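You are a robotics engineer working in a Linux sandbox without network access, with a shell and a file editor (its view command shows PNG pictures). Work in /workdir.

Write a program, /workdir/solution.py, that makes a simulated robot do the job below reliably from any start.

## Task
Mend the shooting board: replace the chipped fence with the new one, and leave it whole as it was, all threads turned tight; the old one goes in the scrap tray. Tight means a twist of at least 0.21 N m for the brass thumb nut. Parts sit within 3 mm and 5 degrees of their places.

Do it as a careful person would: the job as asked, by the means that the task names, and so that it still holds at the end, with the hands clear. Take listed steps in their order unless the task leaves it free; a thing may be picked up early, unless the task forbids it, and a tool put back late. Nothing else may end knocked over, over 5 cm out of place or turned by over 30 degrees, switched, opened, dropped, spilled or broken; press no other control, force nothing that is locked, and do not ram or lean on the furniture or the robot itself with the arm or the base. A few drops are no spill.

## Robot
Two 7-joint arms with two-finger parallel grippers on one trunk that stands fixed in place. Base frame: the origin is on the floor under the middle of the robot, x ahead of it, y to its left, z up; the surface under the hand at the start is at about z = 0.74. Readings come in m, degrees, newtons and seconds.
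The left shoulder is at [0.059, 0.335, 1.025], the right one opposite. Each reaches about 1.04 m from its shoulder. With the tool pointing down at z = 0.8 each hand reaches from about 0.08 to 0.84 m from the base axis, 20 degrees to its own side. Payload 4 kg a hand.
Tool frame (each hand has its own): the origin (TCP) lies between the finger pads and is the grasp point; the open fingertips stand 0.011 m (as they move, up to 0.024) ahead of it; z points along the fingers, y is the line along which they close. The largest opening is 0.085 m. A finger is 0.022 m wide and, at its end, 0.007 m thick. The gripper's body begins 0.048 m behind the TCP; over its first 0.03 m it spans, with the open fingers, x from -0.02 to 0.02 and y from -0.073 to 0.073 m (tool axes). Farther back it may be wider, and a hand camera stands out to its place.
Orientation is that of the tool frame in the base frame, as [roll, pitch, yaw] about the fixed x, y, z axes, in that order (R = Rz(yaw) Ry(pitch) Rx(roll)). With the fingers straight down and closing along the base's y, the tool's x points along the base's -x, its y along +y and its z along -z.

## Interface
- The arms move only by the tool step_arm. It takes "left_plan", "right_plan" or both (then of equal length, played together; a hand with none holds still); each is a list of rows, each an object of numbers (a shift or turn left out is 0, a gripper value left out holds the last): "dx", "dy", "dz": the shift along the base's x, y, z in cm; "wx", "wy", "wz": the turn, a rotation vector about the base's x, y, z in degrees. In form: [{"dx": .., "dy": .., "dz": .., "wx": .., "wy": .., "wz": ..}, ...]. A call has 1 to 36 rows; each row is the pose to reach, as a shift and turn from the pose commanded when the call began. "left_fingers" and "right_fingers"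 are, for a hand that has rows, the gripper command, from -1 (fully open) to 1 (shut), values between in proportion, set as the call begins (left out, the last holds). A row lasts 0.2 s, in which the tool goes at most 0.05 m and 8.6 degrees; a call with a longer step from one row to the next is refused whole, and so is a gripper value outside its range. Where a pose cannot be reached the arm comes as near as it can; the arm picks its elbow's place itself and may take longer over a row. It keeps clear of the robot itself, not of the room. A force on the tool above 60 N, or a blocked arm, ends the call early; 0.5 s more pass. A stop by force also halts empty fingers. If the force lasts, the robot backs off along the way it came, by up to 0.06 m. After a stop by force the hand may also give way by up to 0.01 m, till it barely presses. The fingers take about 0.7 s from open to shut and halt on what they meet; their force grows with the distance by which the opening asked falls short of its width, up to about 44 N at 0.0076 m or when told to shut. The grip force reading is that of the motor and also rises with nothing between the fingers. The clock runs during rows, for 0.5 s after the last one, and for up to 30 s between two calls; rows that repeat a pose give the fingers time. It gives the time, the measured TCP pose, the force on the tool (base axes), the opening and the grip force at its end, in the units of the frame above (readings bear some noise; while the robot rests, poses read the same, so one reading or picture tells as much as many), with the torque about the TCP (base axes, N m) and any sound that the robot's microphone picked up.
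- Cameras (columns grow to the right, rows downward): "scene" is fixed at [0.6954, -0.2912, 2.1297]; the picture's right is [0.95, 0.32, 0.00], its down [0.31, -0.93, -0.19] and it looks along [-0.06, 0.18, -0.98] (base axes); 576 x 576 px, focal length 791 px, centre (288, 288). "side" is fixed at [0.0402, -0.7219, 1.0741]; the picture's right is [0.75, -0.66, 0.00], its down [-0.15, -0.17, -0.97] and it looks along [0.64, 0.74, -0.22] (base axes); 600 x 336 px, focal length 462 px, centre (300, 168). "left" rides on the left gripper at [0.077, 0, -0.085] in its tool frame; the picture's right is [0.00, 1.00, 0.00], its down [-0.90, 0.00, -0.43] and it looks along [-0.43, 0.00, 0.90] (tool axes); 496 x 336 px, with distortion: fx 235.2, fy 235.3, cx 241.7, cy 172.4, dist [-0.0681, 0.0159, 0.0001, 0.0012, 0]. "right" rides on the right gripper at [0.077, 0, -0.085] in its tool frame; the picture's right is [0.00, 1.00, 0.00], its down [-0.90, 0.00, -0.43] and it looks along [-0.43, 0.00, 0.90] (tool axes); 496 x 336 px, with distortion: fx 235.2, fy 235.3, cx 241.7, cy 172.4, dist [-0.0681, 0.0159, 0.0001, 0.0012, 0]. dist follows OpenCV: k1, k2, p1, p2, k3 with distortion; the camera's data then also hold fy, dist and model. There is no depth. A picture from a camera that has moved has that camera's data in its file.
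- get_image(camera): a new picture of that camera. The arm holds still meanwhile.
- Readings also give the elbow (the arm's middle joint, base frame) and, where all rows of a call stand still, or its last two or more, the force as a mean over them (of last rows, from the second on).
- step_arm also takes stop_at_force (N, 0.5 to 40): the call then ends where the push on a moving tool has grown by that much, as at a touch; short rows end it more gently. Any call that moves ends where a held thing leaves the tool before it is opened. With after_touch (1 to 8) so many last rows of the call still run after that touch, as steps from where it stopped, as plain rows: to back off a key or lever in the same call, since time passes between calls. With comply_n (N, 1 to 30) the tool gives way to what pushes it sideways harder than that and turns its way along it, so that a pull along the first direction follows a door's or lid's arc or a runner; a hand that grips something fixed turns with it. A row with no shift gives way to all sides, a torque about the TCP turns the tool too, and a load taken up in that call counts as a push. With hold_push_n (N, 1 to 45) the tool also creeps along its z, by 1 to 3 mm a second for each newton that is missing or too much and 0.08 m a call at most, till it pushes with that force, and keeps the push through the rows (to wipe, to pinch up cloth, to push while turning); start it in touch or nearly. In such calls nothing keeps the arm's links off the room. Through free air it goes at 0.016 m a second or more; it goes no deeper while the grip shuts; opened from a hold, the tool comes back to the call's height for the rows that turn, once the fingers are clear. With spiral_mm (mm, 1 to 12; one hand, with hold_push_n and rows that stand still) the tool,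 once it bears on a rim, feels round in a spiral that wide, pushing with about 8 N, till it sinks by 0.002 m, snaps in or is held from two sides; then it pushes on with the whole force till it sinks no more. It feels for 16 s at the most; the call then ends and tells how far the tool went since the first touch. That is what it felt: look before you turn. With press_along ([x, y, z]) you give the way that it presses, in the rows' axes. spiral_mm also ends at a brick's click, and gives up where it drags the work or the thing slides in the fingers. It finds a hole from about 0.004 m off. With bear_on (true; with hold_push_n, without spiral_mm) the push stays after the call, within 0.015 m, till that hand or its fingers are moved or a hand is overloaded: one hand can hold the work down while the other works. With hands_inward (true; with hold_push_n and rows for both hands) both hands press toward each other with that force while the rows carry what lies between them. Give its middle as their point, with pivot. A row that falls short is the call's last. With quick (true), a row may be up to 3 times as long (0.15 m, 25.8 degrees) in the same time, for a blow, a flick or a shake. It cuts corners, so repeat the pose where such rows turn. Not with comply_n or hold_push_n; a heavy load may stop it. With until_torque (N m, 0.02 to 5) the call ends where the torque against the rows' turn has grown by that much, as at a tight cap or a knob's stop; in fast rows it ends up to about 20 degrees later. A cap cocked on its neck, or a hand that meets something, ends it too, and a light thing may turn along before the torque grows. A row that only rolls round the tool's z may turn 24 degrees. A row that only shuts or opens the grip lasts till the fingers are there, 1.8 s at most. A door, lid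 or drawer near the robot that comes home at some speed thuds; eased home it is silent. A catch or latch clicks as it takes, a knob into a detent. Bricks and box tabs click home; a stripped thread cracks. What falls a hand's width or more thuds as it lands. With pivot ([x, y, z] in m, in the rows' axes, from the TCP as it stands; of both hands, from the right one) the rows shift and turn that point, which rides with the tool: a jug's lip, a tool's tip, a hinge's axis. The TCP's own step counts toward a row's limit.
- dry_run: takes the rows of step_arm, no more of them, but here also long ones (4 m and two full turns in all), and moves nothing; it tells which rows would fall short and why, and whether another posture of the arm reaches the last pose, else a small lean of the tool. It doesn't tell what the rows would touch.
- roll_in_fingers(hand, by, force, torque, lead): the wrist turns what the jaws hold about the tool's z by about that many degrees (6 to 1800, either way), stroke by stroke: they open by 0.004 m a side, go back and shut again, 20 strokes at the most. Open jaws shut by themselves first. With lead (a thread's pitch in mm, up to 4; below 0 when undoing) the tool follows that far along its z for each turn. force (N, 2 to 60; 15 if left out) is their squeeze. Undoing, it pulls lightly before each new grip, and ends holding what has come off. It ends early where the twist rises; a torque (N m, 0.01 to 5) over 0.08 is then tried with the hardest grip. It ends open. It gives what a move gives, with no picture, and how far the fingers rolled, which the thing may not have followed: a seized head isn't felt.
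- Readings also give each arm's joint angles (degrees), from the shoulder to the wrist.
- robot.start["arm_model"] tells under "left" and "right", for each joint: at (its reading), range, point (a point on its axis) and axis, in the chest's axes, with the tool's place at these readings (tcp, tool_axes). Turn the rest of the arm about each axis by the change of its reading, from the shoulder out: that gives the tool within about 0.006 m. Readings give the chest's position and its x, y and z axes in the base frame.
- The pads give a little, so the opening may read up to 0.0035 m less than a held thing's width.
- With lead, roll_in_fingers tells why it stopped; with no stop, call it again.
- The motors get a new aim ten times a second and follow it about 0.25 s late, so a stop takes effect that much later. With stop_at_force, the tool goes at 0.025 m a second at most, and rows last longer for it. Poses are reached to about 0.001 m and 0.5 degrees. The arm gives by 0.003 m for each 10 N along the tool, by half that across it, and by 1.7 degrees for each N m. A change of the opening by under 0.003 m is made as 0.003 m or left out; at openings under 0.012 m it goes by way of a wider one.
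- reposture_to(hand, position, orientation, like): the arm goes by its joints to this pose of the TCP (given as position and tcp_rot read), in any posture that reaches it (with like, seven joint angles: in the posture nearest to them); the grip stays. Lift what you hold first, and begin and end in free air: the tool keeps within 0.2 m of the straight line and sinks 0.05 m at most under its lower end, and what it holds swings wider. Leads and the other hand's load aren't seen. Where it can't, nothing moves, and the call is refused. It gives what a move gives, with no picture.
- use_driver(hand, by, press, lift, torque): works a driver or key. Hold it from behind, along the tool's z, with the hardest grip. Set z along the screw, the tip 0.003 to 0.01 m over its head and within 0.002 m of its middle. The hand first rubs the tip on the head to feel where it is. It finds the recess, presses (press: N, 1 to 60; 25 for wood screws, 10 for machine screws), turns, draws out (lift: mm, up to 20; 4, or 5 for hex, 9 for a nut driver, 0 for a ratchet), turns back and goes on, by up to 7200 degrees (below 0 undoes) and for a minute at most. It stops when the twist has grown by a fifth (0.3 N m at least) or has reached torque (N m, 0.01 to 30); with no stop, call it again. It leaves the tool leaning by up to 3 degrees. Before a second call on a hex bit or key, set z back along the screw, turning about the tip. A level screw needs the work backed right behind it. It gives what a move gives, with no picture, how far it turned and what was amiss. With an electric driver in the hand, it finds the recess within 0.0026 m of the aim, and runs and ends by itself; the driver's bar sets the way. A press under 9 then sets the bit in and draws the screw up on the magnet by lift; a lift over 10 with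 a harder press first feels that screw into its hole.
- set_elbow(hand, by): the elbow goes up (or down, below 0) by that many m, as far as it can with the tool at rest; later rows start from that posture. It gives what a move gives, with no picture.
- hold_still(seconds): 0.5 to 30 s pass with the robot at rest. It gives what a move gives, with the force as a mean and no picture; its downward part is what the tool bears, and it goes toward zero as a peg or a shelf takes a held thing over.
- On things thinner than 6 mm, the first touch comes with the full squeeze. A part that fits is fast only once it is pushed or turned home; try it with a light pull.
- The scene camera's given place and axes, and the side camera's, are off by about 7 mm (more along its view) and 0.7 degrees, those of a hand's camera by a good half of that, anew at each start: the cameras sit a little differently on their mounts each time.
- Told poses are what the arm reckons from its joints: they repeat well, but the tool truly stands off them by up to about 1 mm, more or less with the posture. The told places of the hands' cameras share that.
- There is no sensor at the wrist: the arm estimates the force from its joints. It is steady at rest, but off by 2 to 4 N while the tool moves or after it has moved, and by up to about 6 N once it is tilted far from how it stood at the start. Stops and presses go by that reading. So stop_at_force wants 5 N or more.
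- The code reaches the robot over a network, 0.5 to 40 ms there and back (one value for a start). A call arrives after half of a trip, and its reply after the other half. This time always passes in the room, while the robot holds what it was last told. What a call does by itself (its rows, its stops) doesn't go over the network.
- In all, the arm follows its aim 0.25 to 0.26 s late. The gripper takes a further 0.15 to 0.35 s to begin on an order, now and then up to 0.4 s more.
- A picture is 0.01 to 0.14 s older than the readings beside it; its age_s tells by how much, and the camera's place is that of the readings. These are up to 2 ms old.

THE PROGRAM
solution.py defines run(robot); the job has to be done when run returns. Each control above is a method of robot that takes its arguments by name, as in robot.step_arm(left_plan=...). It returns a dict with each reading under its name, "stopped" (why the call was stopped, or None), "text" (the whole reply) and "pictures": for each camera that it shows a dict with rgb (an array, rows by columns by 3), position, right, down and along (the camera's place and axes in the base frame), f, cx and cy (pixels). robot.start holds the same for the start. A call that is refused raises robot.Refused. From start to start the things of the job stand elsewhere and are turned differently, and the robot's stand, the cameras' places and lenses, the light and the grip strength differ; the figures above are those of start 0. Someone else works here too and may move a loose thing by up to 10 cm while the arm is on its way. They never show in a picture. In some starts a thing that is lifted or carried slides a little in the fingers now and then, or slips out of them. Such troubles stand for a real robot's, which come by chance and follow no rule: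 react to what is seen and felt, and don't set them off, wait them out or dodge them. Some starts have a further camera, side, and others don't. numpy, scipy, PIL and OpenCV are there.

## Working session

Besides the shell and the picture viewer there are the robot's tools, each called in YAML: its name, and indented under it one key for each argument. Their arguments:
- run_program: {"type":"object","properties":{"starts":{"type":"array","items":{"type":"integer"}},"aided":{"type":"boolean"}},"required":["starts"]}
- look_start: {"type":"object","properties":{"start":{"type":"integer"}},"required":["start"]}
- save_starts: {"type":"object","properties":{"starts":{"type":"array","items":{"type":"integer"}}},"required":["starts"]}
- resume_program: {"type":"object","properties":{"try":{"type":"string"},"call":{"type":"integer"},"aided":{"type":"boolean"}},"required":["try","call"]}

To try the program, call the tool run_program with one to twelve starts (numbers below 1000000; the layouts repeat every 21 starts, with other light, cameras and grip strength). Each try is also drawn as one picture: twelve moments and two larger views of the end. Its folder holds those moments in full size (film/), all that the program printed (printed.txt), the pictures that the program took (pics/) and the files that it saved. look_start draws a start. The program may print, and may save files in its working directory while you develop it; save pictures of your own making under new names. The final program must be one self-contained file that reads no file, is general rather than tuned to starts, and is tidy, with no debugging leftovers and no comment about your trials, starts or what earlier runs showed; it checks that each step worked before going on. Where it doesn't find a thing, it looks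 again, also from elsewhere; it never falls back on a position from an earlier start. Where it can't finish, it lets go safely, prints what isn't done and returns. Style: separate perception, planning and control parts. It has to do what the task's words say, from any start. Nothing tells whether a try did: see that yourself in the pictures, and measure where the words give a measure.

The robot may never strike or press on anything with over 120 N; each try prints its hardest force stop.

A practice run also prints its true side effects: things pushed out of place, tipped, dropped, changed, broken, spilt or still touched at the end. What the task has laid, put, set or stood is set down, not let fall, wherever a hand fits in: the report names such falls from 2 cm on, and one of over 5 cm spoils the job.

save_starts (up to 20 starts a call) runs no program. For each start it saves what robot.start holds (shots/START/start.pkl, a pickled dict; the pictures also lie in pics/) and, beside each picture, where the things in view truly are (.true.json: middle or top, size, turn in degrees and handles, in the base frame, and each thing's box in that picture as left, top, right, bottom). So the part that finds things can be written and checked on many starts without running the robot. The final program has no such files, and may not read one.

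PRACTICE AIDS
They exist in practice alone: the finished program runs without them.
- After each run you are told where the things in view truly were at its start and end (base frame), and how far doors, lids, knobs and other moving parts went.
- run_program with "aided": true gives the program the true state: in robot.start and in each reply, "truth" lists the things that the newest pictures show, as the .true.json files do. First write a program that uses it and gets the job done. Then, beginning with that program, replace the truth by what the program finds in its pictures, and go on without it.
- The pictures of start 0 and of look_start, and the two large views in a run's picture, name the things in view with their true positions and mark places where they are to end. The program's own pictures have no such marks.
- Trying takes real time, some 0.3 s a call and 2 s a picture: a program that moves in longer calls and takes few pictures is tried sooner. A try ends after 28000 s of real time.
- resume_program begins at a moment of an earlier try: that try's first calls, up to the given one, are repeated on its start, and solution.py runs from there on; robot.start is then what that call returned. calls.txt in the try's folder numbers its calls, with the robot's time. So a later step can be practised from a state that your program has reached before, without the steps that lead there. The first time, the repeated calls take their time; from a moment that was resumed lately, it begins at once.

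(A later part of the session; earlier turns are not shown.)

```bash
        self.bench, self.hand = bench, Hand(robot, name, bench.terrain)
        self.arm, self.side = self.hand.arm, np.sign(self.hand.arm.shoulder[1])
        self.snags, self.bad_spots = [], []

    # ---- Looking ------------------------------------------------------------------------------------

    def park(self):
        self.hand.travel(tool_pose((0.42, self.side * 0.45, TABLE_Z + 0.28), 0), Hand.FULL_OPENING)

    def calibrate(self):
        """Find how the hand's camera sits by looking at the board from three sides."""
        hand, bench, board, views = self.hand, self.bench, self.bench.board, []
        if board.lost:
            bench.search(hand, board)
        hand.mount = np.eye(4)
        for swing in (-100, 0, 100):
            eye = board.frame @ pose((-0.02, self.side * 0.04, 0))
            tool = level(*eye[:2, 3], TABLE_Z, self.arm.azimuth(eye) + swing) @ tool_pose((-0.075, 0, 0.135), 0)
            while not self.arm.reaches(tool):
                tool = displaced(tool, 0.01 * (self.arm.shoulder - place_of(tool)) * (1, 1, 0))
            hand.travel(tool)
            views.append(hand.look())
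        for offset in (0.007, 0.003):
            guesses = [displaced(board.frame, (x * offset, y * offset, 0)) for x in (-1, 0, 1) for y in (-1, 0, 1)]
            fits = [best_fit(fit_pose(view, BOARD, guess, (0.008, 0.008, 0.005, 0.8, 0.8, 3), bench.others(board))
                             for guess in guesses) for view in views]
            mount, frame, misfit = calibrate_mount(views, [fit.frame for fit in fits])
            board.put_at(frame)
            for view in views:
                view.camera = view.told @ mount
        if misfit > 4 or not all(fit.good for fit in fits):
            board.lose()
            raise Trouble("the views of the board do not agree")
        hand.mount, hand.calibrated = mount, True

    def find(self, thing):
        """Bring the open hand close over a thing, looking until it is seen where it was expected."""
        hand, bench, not_at = self.hand, self.bench, []
        for _ in range(6):
            if bench.board.lost:
                bench.search(hand, bench.board)
            searched = thing.lost
            if searched:
                bench.search(hand, thing, not_at)
            expected = thing.frame
            viewpoint = self.arm.viewpoint(thing.kind, expected, max(0.055, thing.kind.width))
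            if viewpoint is None:
                raise Trouble(f"the {thing.kind.name} is out of reach")
            hand.travel(viewpoint, min(thing.kind.width + 0.026, Hand.FULL_OPENING))
            view = hand.look()
            if thing.fitted:
                bench.board.lost = not bench.see_board(view)
                if not bench.board.lost:
                    return
            elif not bench.see_lying(view, thing):
                not_at += [expected] * searched
                thing.lose()
            elif np.linalg.norm(transform(thing.frame, thing.kind.middle)
                                - transform(expected, thing.kind.middle)) < 0.02:
                return
        raise Trouble(f"the {thing.kind.name} does not stay in one place")

    # ---- Taking and putting down --------------------------------------------------------------------

    def grasps(self, part):
        """The ways to take a part, less those in which the fingers have met something."""
        return (grasp for grasp in grasps(self.arm, part.kind, part.frame, self.bench.terrain(part))
                if not any(np.abs(difference(grasp.tool, snag) / np.repeat([0.01, 15], 3)).max() < 1
                           for snag in self.snags))

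    def reach_down(self, tool, opening):
        """Come down on a tool pose from above, feeling for anything in the way."""
        hand = self.hand
        hand.travel(tool, opening)
        if not hand.move(tool, step=0.005, stop_at_force=10) and hand.frame[2, 3] > tool[2, 3] + 0.002:
            self.snags.append(tool)
            hand.move(raised(hand.aim, 0.03))
            raise Trouble("the fingers met something on their way down")

    def take(self, part, grasp):
        hand = self.hand
        self.reach_down(grasp.tool, grasp.opening)
        if not hand.grip(grasp.width):
            hand.set_fingers(grasp.opening)
            hand.back_off(0.03)
            raise Trouble(f"the fingers did not close on the {part.kind.name}")
        local = inverse(hand.frame) @ grasp.tool @ inverse(grasp.grip)
        local[1, 3] -= transform(local, part.kind.middle)[1]
        part.put_at(hand.frame @ local, hand)
        hand.load, self.snags = part, []
        hand.aim = displaced(hand.aim, difference(hand.frame, hand.aim)[:3] * (1, 1, 0))
        self.lift()

    def lift(self):
        """Raise the load straight up until it is seen to be clear of everything near it."""
        hand = self.hand
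        part, start = hand.load, hand.aim
        for _ in range(3):
            if not hand.move(hand.above(hand.aim), step=0.005, stop_at_force=12):
                hand.move(start, step=0.005, stop_at_force=15)
                hand.release()
                hand.back_off(0.03)
                raise Trouble(f"the {part.kind.name} sticks")
            self.bench.see_load(hand.look(), hand)
            if hand.above(hand.aim)[2, 3] < hand.aim[2, 3] + 0.005:
                return

    def pick(self, part, goal, suits=lambda grasp: True):
        """Take a part in a suitable grasp with which it can be put at goal, first setting it right if need be."""
        for _ in range(6):
            self.find(part)
            terrain = self.bench.terrain(part)
            for grasp in self.grasps(part) if tilt_of(part.frame) < 12 else ():
                if abs(grasp.grip[0, 3]) < 0.035 and suits(grasp) \
                        and tool_to_place(self.arm, part.kind, goal, grasp.grip, grasp.width, terrain) is not None:
                    self.take(part, grasp)
                    return
            self.set_right(part)
        raise Trouble(f"the {part.kind.name} cannot be taken")

    def spots_for(self, part, wish):
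        bench = self.bench
        reserved = [(NEW_FENCE, bench.board.frame @ bench.new.seat)] + self.bad_spots
        return free_spots(part.kind, Terrain(bench.others(part) + reserved), bench.board.frame, wish)

    def placement(self, part, grips, spots):
        """The best attitude and spot for a part with one of these (grip, width) pairs: their index and the tool pose."""
        terrain = self.bench.terrain(part)
        for attitude, spot in itertools.product(better_attitudes(part.kind, part.frame), spots):
            frame = part.kind.resting(*place_of(spot), spin("z", yaw_of(spot)) @ attitude)
            for index, (grip, width) in enumerate(grips):
                tool = tool_to_place(self.arm, part.kind, frame, grip, width, terrain)
                if tool is not None:
                    return index, tool
        return None, None

    def set_right(self, part):
        """Bring a part that lies badly one step nearer to lying the right way up, in the open and within reach."""
        terrain, options = self.bench.terrain(part), list(self.grasps(part))
        if part.kind is NUT:
            spots = turning_spots(self.arm, terrain, self.spots_for(part, place_of(part.frame)))
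        else:
            spots = self.spots_for(part, transform(self.bench.board.frame, (-0.24, self.side * 0.1, 0)))
        index, tool = self.placement(part, [(grasp.grip, grasp.width) for grasp in options],
                                     itertools.islice(spots, 4))
        if tool is None:
            self.drag(part)
        else:
            self.take(part, options[index])
            self.set_down(tool @ inverse(options[index].grip))

    def drag(self, part):
        """Draw a part with the fingertips on its top to where there is room to grip it."""
        hand, plan = self.hand, drag_for(self.arm, part.kind, part.frame, self.bench.terrain(part))
        self.snags = []
        if plan is None:
            raise Trouble(f"there is no getting at the {part.kind.name}")
        tool, shift = plan
        hand.set_fingers(0.0)
        hand.travel(tool)
        hand.move(raised(tool, -0.005), step=0.002, stop_at_force=5)
        hand.move(raised(hand.aim, hand.lag() - 0.002))
        hand.move(displaced(hand.aim, shift), step=0.004)
        hand.move(raised(hand.aim, 0.03))
        self.bench.lay(part, displaced(part.frame, shift))

    def tool_for(self, frame):
        """The tool pose that puts the load at this pose, or at one that looks the same."""
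        hand = self.hand
        kind, grip = hand.load.kind, inverse(hand.load.local)
        tool = tool_to_place(self.arm, kind, frame, grip, hand.width, self.bench.terrain(hand.load))
        return self.arm.handiest(kind, frame, grip) @ grip if tool is None else tool

    def set_down(self, frame):
        """Carry the load to this pose, lower it until it touches, let go and come away."""
        hand, part = self.hand, self.hand.load
        goal = self.tool_for(frame)
        hand.travel(goal)
        touched = not hand.move(raised(goal, -0.008), step=0.003, stop_at_force=6)
        if not touched or hand.frame[2, 3] > goal[2, 3] + 0.009:
            self.bad_spots.append((part.kind, frame))
            hand.move(raised(hand.aim, 0.02), step=0.01)
            raise Trouble(f"the {part.kind.name} did not come to rest where it should")
        placed = goal @ part.local
        hand.release()
        self.bench.lay(part, placed)
        hand.back_off(0.055)
        if not self.bench.see_lying(hand.look(), part):
            part.lose()

    def lay_aside(self, wish):
        """Set the load down on the free spot nearest to a point."""
        hand, part = self.hand, self.hand.load
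        _, tool = self.placement(part, [(inverse(part.local), hand.width)],
                                 itertools.islice(self.spots_for(part, wish), 150))
        if tool is None:
            raise Trouble(f"there is no room for the {part.kind.name}")
        self.set_down(tool @ part.local)

    # ---- Onto the studs -----------------------------------------------------------------------------

    def line_up(self, seat, height):
        """Hold the load over its seat with its underside at this height above the board's underside."""
        hand, bench, station = self.hand, self.bench, raised(seat, height - seat[2, 3])
        for _ in range(8):
            view = hand.look()
            if not bench.see_load(view, hand):
                raise Trouble(f"the {hand.load.kind.name} cannot be made out in the fingers")
            if not bench.see_board(view):
                self.lift()
                bench.search(hand, bench.board)
                return False
            error = difference(self.tool_for(bench.board.frame @ station), hand.frame)
            if np.linalg.norm(error[:2]) > 0.01:
                return False
            if np.linalg.norm(error[:2]) < 0.0004 and abs(error[2]) < 0.002 and np.abs(error[3:]).max() < 0.5:
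                break
            hand.move(displaced(hand.aim, error), step=0.005)
        return True

    def slide_on(self, seat):
        """Bring the load down over the stud or studs until it rests on its seat."""
        hand, part, board = self.hand, self.hand.load, self.bench.board

        def height():
            return (inverse(board.frame) @ part.frame)[2, 3]

        for _ in range(5):
            hand.travel(self.tool_for(board.frame @ seat))
            if not self.line_up(seat, STUD_TOP + 0.003):
                continue
            for _ in range(6):
                hand.ease_down(height() - seat[2, 3] + 0.004)
                if height() < seat[2, 3] + 0.002:
                    return
                if hand.wiggle(0.0009, 0.5):
                    continue
                if height() > STUD_TOP - 0.002:
                    break
                hand.move(raised(hand.aim, hand.lag() + 0.002))
                if not self.line_up(seat, height()):
                    break
            self.lift()
        raise Trouble(f"the {part.kind.name} does not go over the studs")

    def check_seated(self, parts):
        """Make sure in a picture that these parts sit in their places."""
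        bench, view = self.bench, self.hand.look()
        if not bench.see_board(view):
            bench.board.lost = True
            raise Trouble("the board has moved")
        for part in parts:
            fit = fit_pose(view, part.kind, part.frame, (0.002, 0.002, 0.002, 0.5, 1, 1), bench.others(part),
                           reaches=(5, 3, 2, 2))
            if not fit.good or np.linalg.norm(difference(fit.frame, part.frame)[:3]) > 0.003:
                raise Trouble(f"the {part.kind.name} does not sit in its place")

    # ---- Threads ------------------------------------------------------------------------------------

    def strokes_for(self, nut):
        strokes = self.arm.strokes_for(self.bench.board.frame @ nut.seat)
        if strokes is None:
            raise Trouble("the stud is out of reach")
        return strokes

    def reach_round(self, nut):
        """Put the open fingers round a nut on its stud."""
        self.find(nut)
        _, grip, _ = self.strokes_for(nut)
        self.reach_down(level(*place_of(nut.frame), self.arm.azimuth(nut.frame)) @ grip, NUT.width + 0.014)

    def swing_to(self, nut, grip, twist):
        """With the open fingers round a nut, turn the hand to this twist and close on it again."""
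        hand, frame = self.hand, level(*place_of(nut.frame), self.arm.azimuth(nut.frame))
        now = wrap(heading_of(hand.aim) - yaw_of(frame))
        path = screw_path(frame @ spin("z", now) @ grip, frame[:2, 3], twist - now, turn_step=20)
        if not hand.follow(path, quick=True) or not hand.grip(NUT.width):
            hand.release()
            hand.back_off(0.03)
            raise Trouble("the fingers did not close on the nut")

    def turn(self, nut, angle, **options):
        """Turn the gripped nut, following its thread up or down. Returns the angle turned."""
        hand, board = self.hand, self.bench.board
        height, heading = nut.local[2, 3] - nut.seat[2, 3], heading_of(hand.aim)

        def height_after(turned):
            return np.clip(height + turned / 360 * PITCH, 0, THREAD_TURN / 360 * PITCH)

        if not hand.follow(screw_path(hand.aim, nut.frame[:2, 3], angle, height_after(angle) - height), **options):
            angle = angle / 2 + wrap(heading_of(hand.aim) - heading - angle / 2)
        elif abs(angle) > 40:    # the stud holds the hand over its true place
            shift = 0.6 * difference(hand.frame, hand.aim)[:3] * (1, 1, 0)
            board.local, hand.aim = displaced(board.local, shift), displaced(hand.aim, shift)
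        self.bench.seat(nut, height_after(angle))
        return angle

    def unscrew(self, nut):
        """Undo a nut stroke by stroke and lift it off."""
        hand = self.hand
        self.reach_round(nut)
        _, grip, swing = self.strokes_for(nut)
        for _ in range(int(1.5 * THREAD_TURN / (2 * swing))):
            self.swing_to(nut, grip, -swing)
            at_tip = nut.local[2, 3] - nut.seat[2, 3] > (THREAD_TURN - swing) / 360 * PITCH
            self.turn(nut, swing if at_tip else 2 * swing)
            if at_tip:
                loose = inverse(hand.frame) @ level(*place_of(nut.frame), heading_of(hand.frame))
                if hand.comes_up():
                    nut.put_at(hand.frame @ loose, hand)
                    hand.load = nut
                    self.lift()
                    return
                self.turn(nut, swing)
            hand.release()
        raise Trouble("the nut does not come off")

    def start_thread(self, nut):
        """Put the held nut on its stud's tip and turn it until a pull shows that the thread has caught."""
        hand, tip = self.hand, THREAD_TURN / 360 * PITCH
        swing = min(self.strokes_for(nut)[2], 70)
        for _ in range(4):
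            self.slide_on(raised(nut.seat, tip))
            hand.move(raised(hand.aim, hand.lag() - 0.001))
            hand.follow(screw_path(hand.aim, nut.frame[:2, 3], -swing, -swing / 360 * PITCH))
            if not hand.comes_up():
                hand.release()
                self.bench.seat(nut, tip - swing / 360 * PITCH)
                return
            self.lift()
        raise Trouble("the thread does not catch")

    def tighten(self, nut):
        """Run a nut down stroke by stroke until the twist it holds is measured to be tight."""
        hand, (_, grip, swing) = self.hand, self.strokes_for(nut)
        for _ in range(int(1.5 * THREAD_TURN / (2 * swing)) + 4):
            self.swing_to(nut, grip, swing)
            room = 2 * swing
            if (nut.local[2, 3] - nut.seat[2, 3]) / PITCH * 360 - 180 > room:
                self.turn(nut, -room)
                hand.release()
                continue
            twists = []
            room += self.turn(nut, 16 - room, until_torque=0.35)
            while room >= 4 and len(twists) < 10 and (len(twists) < 3 or np.mean(twists[-3:]) < TIGHT_TWIST + 0.05):
                room += self.turn(nut, -4)
                twists.append(hand.torque[2])
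            loaded = hand.torque[2]
            hand.release()
            if loaded - hand.torque[2] > TIGHT_TWIST:
                self.bench.seat(nut)
                return
        raise Trouble("the nut does not get tight")


class Job:
    """The steps of the repair. Each can be begun afresh after a Trouble."""

    def __init__(self, robot):
        self.robot, self.bench = robot, Bench(robot)
        self.right, self.left = Handler(robot, "right", self.bench), Handler(robot, "left", self.bench)

    def steps(self):
        bench = self.bench
        near, far = bench.nuts
        return [("find the board and the new fence", self.survey),
                ("take off the near nut", lambda: self.take_off(near, (-0.01, 0.0))),
                ("take off the far nut", lambda: self.take_off(far, (0.06, 0.0))),
                ("take off the clamping bar", lambda: self.take_off(bench.bar, (0.03, -0.127))),
                ("take off the chipped fence", lambda: self.take_off(bench.old, (0.03, 0.07))),
                ("lay the chipped fence in the scrap tray", self.scrap),
                ("fit the new fence", lambda: self.fit_block(bench.new)),
                ("fit the clamping bar", lambda: self.fit_block(bench.bar)),
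                ("screw on and tighten the far nut", lambda: self.fit_nut(far)),
                ("screw on and tighten the near nut", lambda: self.fit_nut(near)),
                ("check the mended board", self.inspect)]

    def survey(self):
        self.left.park()
        if not self.right.hand.calibrated:
            self.right.calibrate()
        self.bench.search(self.right.hand, self.bench.new)

    def take_off(self, part, aside):
        """Take a part off the studs and lay it on the deck, near a point given in the board's frame."""
        right, bench = self.right, self.bench
        if part.lost:
            right.find(part)
        if part.kind is NUT and part.fitted:
            right.unscrew(part)
        elif bench.is_in_the_way(part) or part is bench.old and part.frame[1, 3] < bench.board.frame[1, 3] - 0.07:
            right.pick(part, bench.board.frame @ pose((*aside, BOARD_TOP + 0.02)))
        else:
            return
        right.lay_aside(transform(bench.board.frame, (*aside, 0)))

    def scrap(self):
        left, bench = self.left, self.bench
        self.right.park()
        if not left.hand.calibrated:
            left.calibrate()
        left.find(bench.tray)
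        left.pick(bench.old, raised(bench.tray.frame, 0.006))
        for _ in range(5):
            expected = bench.tray.frame
            left.hand.travel(left.tool_for(raised(expected, TRAY.height + 0.012)))
            view = left.hand.look()
            bench.see_load(view, left.hand)
            if not bench.see_lying(view, bench.tray):
                bench.search(left.hand, bench.tray)
            elif np.linalg.norm(difference(bench.tray.frame, expected)[:2]) < 0.015:
                left.set_down(raised(bench.tray.frame, 0.006))
                break
        error = difference(bench.old.frame, bench.tray.frame)
        if left.hand.load or bench.old.lost or np.linalg.norm(error[:3]) > 0.02:
            raise Trouble("the chipped fence is not in the tray")

    def fit_block(self, part):
        right, bench = self.right, self.bench
        self.left.park()
        right.pick(part, bench.board.frame @ part.seat)
        right.slide_on(part.seat)
        right.hand.release()
        bench.seat(part)
        right.hand.back_off(0.06)
        right.check_seated([part])

    def fit_nut(self, nut):
        right = self.right
        if nut.fitted:
            right.reach_round(nut)
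        else:
            lean = right.strokes_for(nut)[0]
            right.pick(nut, self.bench.board.frame @ nut.seat, lambda grasp: grasp.lean == lean)
            right.start_thread(nut)
        right.tighten(nut)
        right.hand.back_off(0.04)

    def inspect(self):
        right, bench = self.right, self.bench
        right.find(bench.bar)
        right.hand.travel(right.arm.viewpoint(BAR, bench.bar.frame, 0.09), Hand.FULL_OPENING)
        right.check_seated([bench.bar, *bench.nuts])

    def empty_hands(self):
        for handler in (self.left, self.right):
            if handler.hand.load is not None:
                handler.lay_aside(place_of(handler.hand.frame))

    def attempt(self, step):
        """Do a step, beginning afresh with empty hands after a trouble; tells whether it got done."""
        for _ in range(ATTEMPTS):
            try:
                self.empty_hands()
                step()
                return True
            except (Trouble, self.robot.Refused) as trouble:
                print(f"Trouble: {trouble}.")
        return False

    def run(self):
        steps = self.steps()
        while steps and self.attempt(steps[0][1]):
            steps.pop(0)
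        self.attempt(self.left.park)
        self.attempt(self.right.park)
        print("Not done: " + "; ".join(name for name, _ in steps) + "." if steps else "The board is mended.")


def run(robot):
    Job(robot).run()
EOF
python3 - <<'EOF'
s=open('/workdir/dev/hooks.py').read()
a=s.index('def _state(job):'); b=s.index('_follow = Hand.follow')
s=s[:a]+'''def _state(job):
    H = (job.left.hand, job.right.hand)
    car = {id(job.bench.board): 'board', id(H[0]): 'left', id(H[1]): 'right'}
    return dict(things=[(car.get(id(t.carrier)), t.local, t.lost, t.fitted) for t in job.bench.things],
                hands={h.name: (h.aim, h.mount, h.calibrated, None if h.load is None else job.bench.things.index(h.load), h.width) for h in H})
def _restore(job, st):
    car = {'board': job.bench.board, 'left': job.left.hand, 'right': job.right.hand, None: None}
    for t, (c, l, lost, fitted) in zip(job.bench.things, st['things']): t.carrier, t.local, t.lost, t.fitted = car[c], l, lost, fitted
    for h in (job.left.hand, job.right.hand):
        h.aim, h.mount, h.calibrated, i, h.width = st['hands'][h.name]; h.load = None if i is None else job.bench.things[i]
'''+s[b:]
s=s.replace('''    if not who.startswith('<gen'):
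        _log(f"       fit {who} {kind.name} s{F.support:.2f} c{F.colour:.2f} p{_r(place_of(F.frame)*1e3)} y{yaw_of(F.frame):.1f} d{_r(difference(F.frame, guess)*_MM)}".replace(', ', ','))
    return F
''','''    if not who.startswith('<') and who != 'discover':
        _log(f"       fit {who} {_fs(kind, F)} d{_r(difference(F.frame, guess)*_MM)}".replace(', ', ','))
    return F
def _fs(kind, F):
    if F.frame is None: return kind.name + ' none'
    return f"{kind.name} s{F.support:.2f} c{F.colour:.2f}/{F.spill:.2f} m{_r(transform(F.frame, UP*kind.height/2)*1e3)} y{yaw_of(F.frame):.1f} t{tilt_of(F.frame):.0f}".replace(', ', ',')
_disc = discover
def discover(view, kind, others):
    t = _time.time(); F = _disc(view, kind, others); _log(f"       discover {_fs(kind, F)} {_time.time()-t:.1f}s"); return F
''').replace("('name'].split","('name'].split").replace("if s is step)","if s == step)")
s=s.replace('''    job.run()
''','''    (globals().get('special') or Job.run)(job)
''')
open('/workdir/dev/hooks.py','w').write(s)
s=open('/workdir/dev/build.sh').read()
s=s.replace("  cat dev/hooks.py >> solution.py\n","  cat dev/hooks.py $EXTRA >> solution.py\n")
open('/workdir/dev/build.sh','w').write(s)
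EOF
cat > dev/lg.sh <<'EOF'
#!/bin/sh
# lg.sh run from to [width]: condensed log
awk -v a=${2:-0} -v b=${3:-9999} '{ if ($1 ~ /^[0-9]+$/) n=$1+0; if (n>=a && n<=b) print }' /workdir/runs/$1/log.txt | grep -v "${SKIP:-swing_to\|turn<\|release<unscrew\|release<tighten}" | sed 's/ q\[[^]]*\]//; s/stopped in row \([0-9]*\) ([a-z]* hand): /STOP\1 /; s/; the commanded.*//; s/ tray\[[^ ]*//; s/shooting //; s/thumb //' | cut -c1-${4:-200}
EOF
chmod +x dev/lg.sh; dev/build.sh dev 0 99 && python3 -m pyflakes solution.py 2>/dev/null | head
```

```text
1645 solution.py
```

```bash
cd /workdir && wc -l src/*.py dev/hooks.py && cat src/p1_geometry.py && cat dev/build.sh dev/hooks.py dev/lg.sh
```

```text
  192 src/p1_geometry.py
  373 src/p2_perception.py
  249 src/p3_planning.py
  153 src/p4_control.py
  603 src/p5_job.py
   73 dev/hooks.py
 1643 total
"""Mend a shooting board: swap its chipped fence for the new one and tighten the thumb nuts again.

The file has five parts: geometry, perception (pictures to poses), planning (poses to hand paths),
control (hand paths to robot calls) and the job itself. Lengths are in metres, angles in degrees.
"""
import functools
import itertools

import cv2
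import numpy as np
from scipy.optimize import least_squares
from scipy.spatial import ConvexHull
from scipy.spatial.transform import Rotation

# ======================================================================================================
# Geometry
# ======================================================================================================
# A pose is a 4 x 4 matrix. A thing's frame lies in the middle of its underside, z up, x along a fence.

TABLE_Z = 0.74
UP = np.array([0.0, 0.0, 1.0])


def pose(position=(0, 0, 0), rotation=None):
    matrix = np.eye(4)
    matrix[:3, 3] = position
    if rotation is not None:
        matrix[:3, :3] = rotation.as_matrix()
    return matrix


def spin(axis, angle):
    return pose(rotation=Rotation.from_euler(axis, angle, degrees=True))


def level(x, y, z, yaw=0.0):
    return pose((x, y, z)) @ spin("z", yaw)


def inverse(frame):
    return np.linalg.inv(frame)


def place_of(frame):
    return frame[:3, 3].copy()


def tilt_of(frame):
    return np.degrees(np.arccos(np.clip(frame[2, 2], -1, 1)))


def bearing(direction):
    return np.degrees(np.arctan2(direction[1], direction[0]))


def yaw_of(frame):
    return bearing(frame[:, 0])


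def wrap(angle, period=360.0):
    return (angle + period / 2) % period - period / 2


def transform(frame, points):
    return np.asarray(points) @ frame[:3, :3].T + frame[:3, 3]


def difference(frame, origin):
    """Shift and rotation vector, in base axes, that lead from origin to frame."""
    turn = Rotation.from_matrix(frame[:3, :3] @ origin[:3, :3].T).as_rotvec(degrees=True)
    return np.concatenate([frame[:3, 3] - origin[:3, 3], turn])


def displaced(frame, step):
    """The frame after a shift and a turn about its own origin, both in base axes."""
    moved = frame.copy()
    moved[:3, 3] += step[:3]
    if len(step) == 6:
        moved[:3, :3] = Rotation.from_rotvec(step[3:], degrees=True).as_matrix() @ frame[:3, :3]
    return moved


def raised(frame, height):
    return displaced(frame, UP * height)


def rectangle(x0, x1, y0, y1):
    return np.array([[x0, y0], [x1, y0], [x1, y1], [x0, y1]])


def oblong(length, width):
    return rectangle(-length / 2, length / 2, -width / 2, width / 2)


def circle(radius, centre=(0, 0), corners=24):
    angles = np.linspace(0, 2 * np.pi, corners, endpoint=False)
    return np.column_stack([np.cos(angles), np.sin(angles)]) * radius + centre


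def turned_about(frame, point, rotation):
    """A frame with this rotation in which a point, given in the frame's own axes, stays where it is."""
    return pose(transform(frame, point)) @ rotation @ pose(-np.asarray(point))


def half_planes(polygon):
    """Outward normals and offsets of the sides of a counter-clockwise convex polygon."""
    outward = (np.roll(polygon, -1, axis=0) - polygon)[:, ::-1] * (1, -1)
    outward /= np.linalg.norm(outward, axis=1)[:, None]
    return outward, (outward * polygon).sum(axis=1)


class Slab:
    """An upright convex prism. One without a colour is a bore or a mark, of which only the rims show.

    weight is how much its edges count when it is looked for in a picture.
    """

    def __init__(self, polygon, bottom, top, colour=None, weight=1.0):
        self.polygon, self.bottom, self.top, self.colour, self.weight = polygon, bottom, top, colour, weight
        self.corners = np.array([(*corner, z) for z in (bottom, top) for corner in polygon])
        outward, offsets = half_planes(polygon)
        self.normals = np.vstack([np.column_stack([outward, np.zeros(len(outward))]), UP, -UP])
        self.offsets = np.concatenate([offsets, [top, -bottom]])

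    def edges(self):
        """Each edge's start and run, the normals of the two faces that meet in it and their runs from it."""
        count, rise = len(self.polygon), UP * (self.top - self.bottom)
        feet, breadth = self.corners[:count], np.ptp(self.polygon, axis=0).min()
        for index, foot in enumerate(feet):
            run, side = feet[(index + 1) % count] - foot, self.normals[index]
            for start, cap, wall in ((foot, -UP, rise), (foot + rise, UP, -rise)):
                yield start, run, (cap, side if self.colour else cap), (-side * breadth, wall)
            if self.colour:
                yield foot, rise, (self.normals[(index - 1) % count], side), (feet[index - 1] - foot, run)

    def blocks(self, eye, points, margin):
        """Which lines of sight from eye to points pass through the slab, grown by margin."""
        rate = (points - eye) @ self.normals.T
        rate[np.abs(rate) < 1e-12] = 1e-12
        crossing = (self.offsets + margin - self.normals @ eye) / rate
        enter = np.where(rate < 0, crossing, 0.0).max(axis=1)
        leave = np.where(rate > 0, crossing, 1.0).min(axis=1)
        return np.maximum(enter, 0.0) < np.minimum(leave, 1.0)


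class Shape:
    """Slabs, with points sampled along their edges."""

    def __init__(self, slabs, spacing):
        self.solids = [slab for slab in slabs if slab.colour]
        self.corners = np.vstack([slab.corners for slab in self.solids])
        samples = []
        for slab in slabs:
            for start, run, faces, spans in slab.edges():
                length = np.linalg.norm(run)
                count = max(1, round(length / spacing))
                samples += [(start + run * (index + 0.5) / count, run / length, faces, spans, slab.weight,
                             slab.colour or "") for index in range(count)]
        self.points, self.tangents, self.faces, self.spans, self.weights, self.colours = map(np.array, zip(*samples))
        self.sharp = (self.faces[:, 0] * self.faces[:, 1]).sum(axis=1) < 0.5
        self.rounded = ~self.sharp & (self.colours != "")

    def blocks(self, frame, eye, points, margin):
        to_local = inverse(frame)
        eye, points = transform(to_local, eye), transform(to_local, points)
        return np.any([slab.blocks(eye, points, margin) for slab in self.solids], axis=0)


class Terrain:
    """The heights of the table and of things on it, given as (kind, pose) pairs, as seen from above."""

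    def __init__(self, things):
        self.plateaus = []
        for kind, frame in things:
            for slab in kind.shape.solids:
                corners = transform(frame, slab.corners)
                flat = np.unique(corners[:, :2].round(4), axis=0)
                outline = flat[ConvexHull(flat).vertices]
                self.plateaus.append((flat.min(axis=0), flat.max(axis=0), *half_planes(outline), corners[:, 2].max()))

    def heights(self, points, margin=0.0):
        """The greatest height within margin of each point."""
        flat, heights = np.asarray(points)[:, :2], np.full(len(points), TABLE_Z)
        for low, high, outward, offsets, top in self.plateaus:
            near = np.flatnonzero(((flat > low - margin) & (flat < high + margin)).all(axis=1))
            near = near[(flat[near] @ outward.T < offsets + margin).all(axis=1)]
            heights[near] = np.maximum(heights[near], top)
        return heights

    def rise_for(self, points, margin):
        """How far points must rise to be above everything within margin; negative if they are."""
        return (self.heights(points, margin) - points[:, 2]).max()
#!/bin/sh
# build.sh final | build.sh dev [FIRST LAST [STATE CALL0]]
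cd /workdir
cat src/p*.py > solution.py
if [ "$1" = dev ]; then
  printf '\nFIRST, LAST, STATE, CALL0 = %s, %s, "%s", %s\n' "${2:-0}" "${3:-99}" "${4:-}" "${5:-0}" >> solution.py
  cat dev/hooks.py $EXTRA >> solution.py
fi
python3 -c "import ast;ast.parse(open('solution.py').read())" && wc -l solution.py


# ---------------- development hooks ----------------
import pickle, sys, time as _time, traceback
_LOG = open('log.txt', 'w', buffering=1)
def _log(*a): print(*a, file=_LOG)
def _r(v, n=1): return np.round(np.asarray(v, float), n).tolist()
_MM = np.repeat([1e3, 1], 3)
class _Rec:
    def __init__(s, robot):
        s._robot = robot; s.start = robot.start; s.Refused = robot.Refused; s.n = CALL0; s.last = robot.start; s.truth = []; s.job = None
    def step_arm(s, **kw):
        s.n += 1
        o = s._robot.step_arm(**kw); s.last = o; return o
    def get_image(s, **kw):
        s.n += 1
        o = s._robot.get_image(**kw); s.truth = o.get('truth', [])
        pickle.dump((o, s.last, _state(s.job)), open(f'p{s.n:04d}_{kw["camera"]}.pkl', 'wb'))
        _log(f'{s.n:4d} PIC', kw['camera'], ' '.join(f"{t['name'].split()[-1] if 'fence' not in t['name'] else t['name'][:3]}{_r(np.array(t['centre'])*1e3,0)}/{t['yaw']:.0f}/{t['tilt']}".replace('.0','').replace(' ','') for t in s.truth if 'centre' in t and 'leaf' not in t['name']))
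        return o
def _state(job):
    H = (job.left.hand, job.right.hand)
    car = {id(job.bench.board): 'board', id(H[0]): 'left', id(H[1]): 'right'}
    return dict(things=[(car.get(id(t.carrier)), t.local, t.lost, t.fitted) for t in job.bench.things],
                hands={h.name: (h.aim, h.mount, h.calibrated, None if h.load is None else job.bench.things.index(h.load), h.width) for h in H})
def _restore(job, st):
    car = {'board': job.bench.board, 'left': job.left.hand, 'right': job.right.hand, None: None}
    for t, (c, l, lost, fitted) in zip(job.bench.things, st['things']): t.carrier, t.local, t.lost, t.fitted = car[c], l, lost, fitted
    for h in (job.left.hand, job.right.hand):
        h.aim, h.mount, h.calibrated, i, h.width = st['hands'][h.name]; h.load = None if i is None else job.bench.things[i]
_follow = Hand.follow
def _f(self, path, opening=None, **o):
    who = '<'.join(f.name for f in traceback.extract_stack()[-2:-5:-1])
    try: return _follow(self, path, opening, **o)
    finally:
        R = self.robot; L = R.last; h = self.name
        _log(f"{R.n:4d} {L['time']:.0f}s {h[0]} {who} n{len(path)} p{_r(place_of(self.frame)*1e3)} h{heading_of(self.frame):.0f} e{_r(difference(self.frame, self.aim)*_MM)} F{_r(self.force)} Tz{self.torque[2]} o{self.opening*1e3:.1f}/{L[h+'_gripper_force']:.0f} q{[int(q) for q in L[h+'_joint angles']]}".replace(', ', ','), L.get('heard') or '', (L['stopped'] or '')[:110])
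Hand.follow = _f
_fit = fit_pose
def fit_pose(view, kind, guess, spread, others=(), **k):
    F = _fit(view, kind, guess, spread, others, **k)
    who = traceback.extract_stack()[-2].name
    if not who.startswith('<') and who != 'discover':
        _log(f"       fit {who} {_fs(kind, F)} d{_r(difference(F.frame, guess)*_MM)}".replace(', ', ','))
    return F
def _fs(kind, F):
    if F.frame is None: return kind.name + ' none'
    return f"{kind.name} s{F.support:.2f} c{F.colour:.2f}/{F.spill:.2f} m{_r(transform(F.frame, UP*kind.height/2)*1e3)} y{yaw_of(F.frame):.1f} t{tilt_of(F.frame):.0f}".replace(', ', ',')
_disc = discover
def discover(view, kind, others):
    t = _time.time(); F = _disc(view, kind, others); _log(f"       discover {_fs(kind, F)} {_time.time()-t:.1f}s"); return F
_cal = calibrate_mount
def calibrate_mount(*a):
    m, b, mis = _cal(*a); _log('       mount', _r(difference(m, np.eye(4))*_MM, 2), _r(place_of(b)*1e3), round(yaw_of(b), 2), 'misfit', round(mis, 1)); return m, b, mis
_attempt = Job.attempt
def _a(self, step):
    R = self.robot
    def wrapped():
        pickle.dump(_state(self), open(f'state{R.n:04d}.pkl', 'wb'))
        name = next((n for n, s in self._steps if s == step), 'other')
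        _log(f'==== {name} at call {R.n} t={R.last["time"]:.0f} real={_time.time()-_T0:.0f}')
        try: return step()
        except Exception as e: _log('!!!!', repr(e)); raise
    return _attempt(self, wrapped)
Job.attempt = _a
_T0 = _time.time()
def run(robot):
    R = _Rec(robot); job = R.job = Job(R)
    if STATE: _restore(job, pickle.load(open(STATE, 'rb')) if 'state' in STATE else pickle.load(open(STATE, 'rb'))[2])
    job._steps = job.steps()[FIRST:LAST]
    job.steps = lambda: list(job._steps)
    (globals().get('special') or Job.run)(job)
    print('sim', R.last['time'], 'calls', R.n, 'real', round(_time.time() - _T0))
#!/bin/sh
# lg.sh run from to [width]: condensed log
awk -v a=${2:-0} -v b=${3:-9999} '{ if ($1 ~ /^[0-9]+$/) n=$1+0; if (n>=a && n<=b) print }' /workdir/runs/$1/log.txt | grep -v "${SKIP:-swing_to\|turn<\|release<unscrew\|release<tighten}" | sed 's/ q\[[^]]*\]//; s/stopped in row \([0-9]*\) ([a-z]* hand): /STOP\1 /; s/; the commanded.*//; s/ tray\[[^ ]*//; s/shooting //; s/thumb //' | cut -c1-${4:-200}
```

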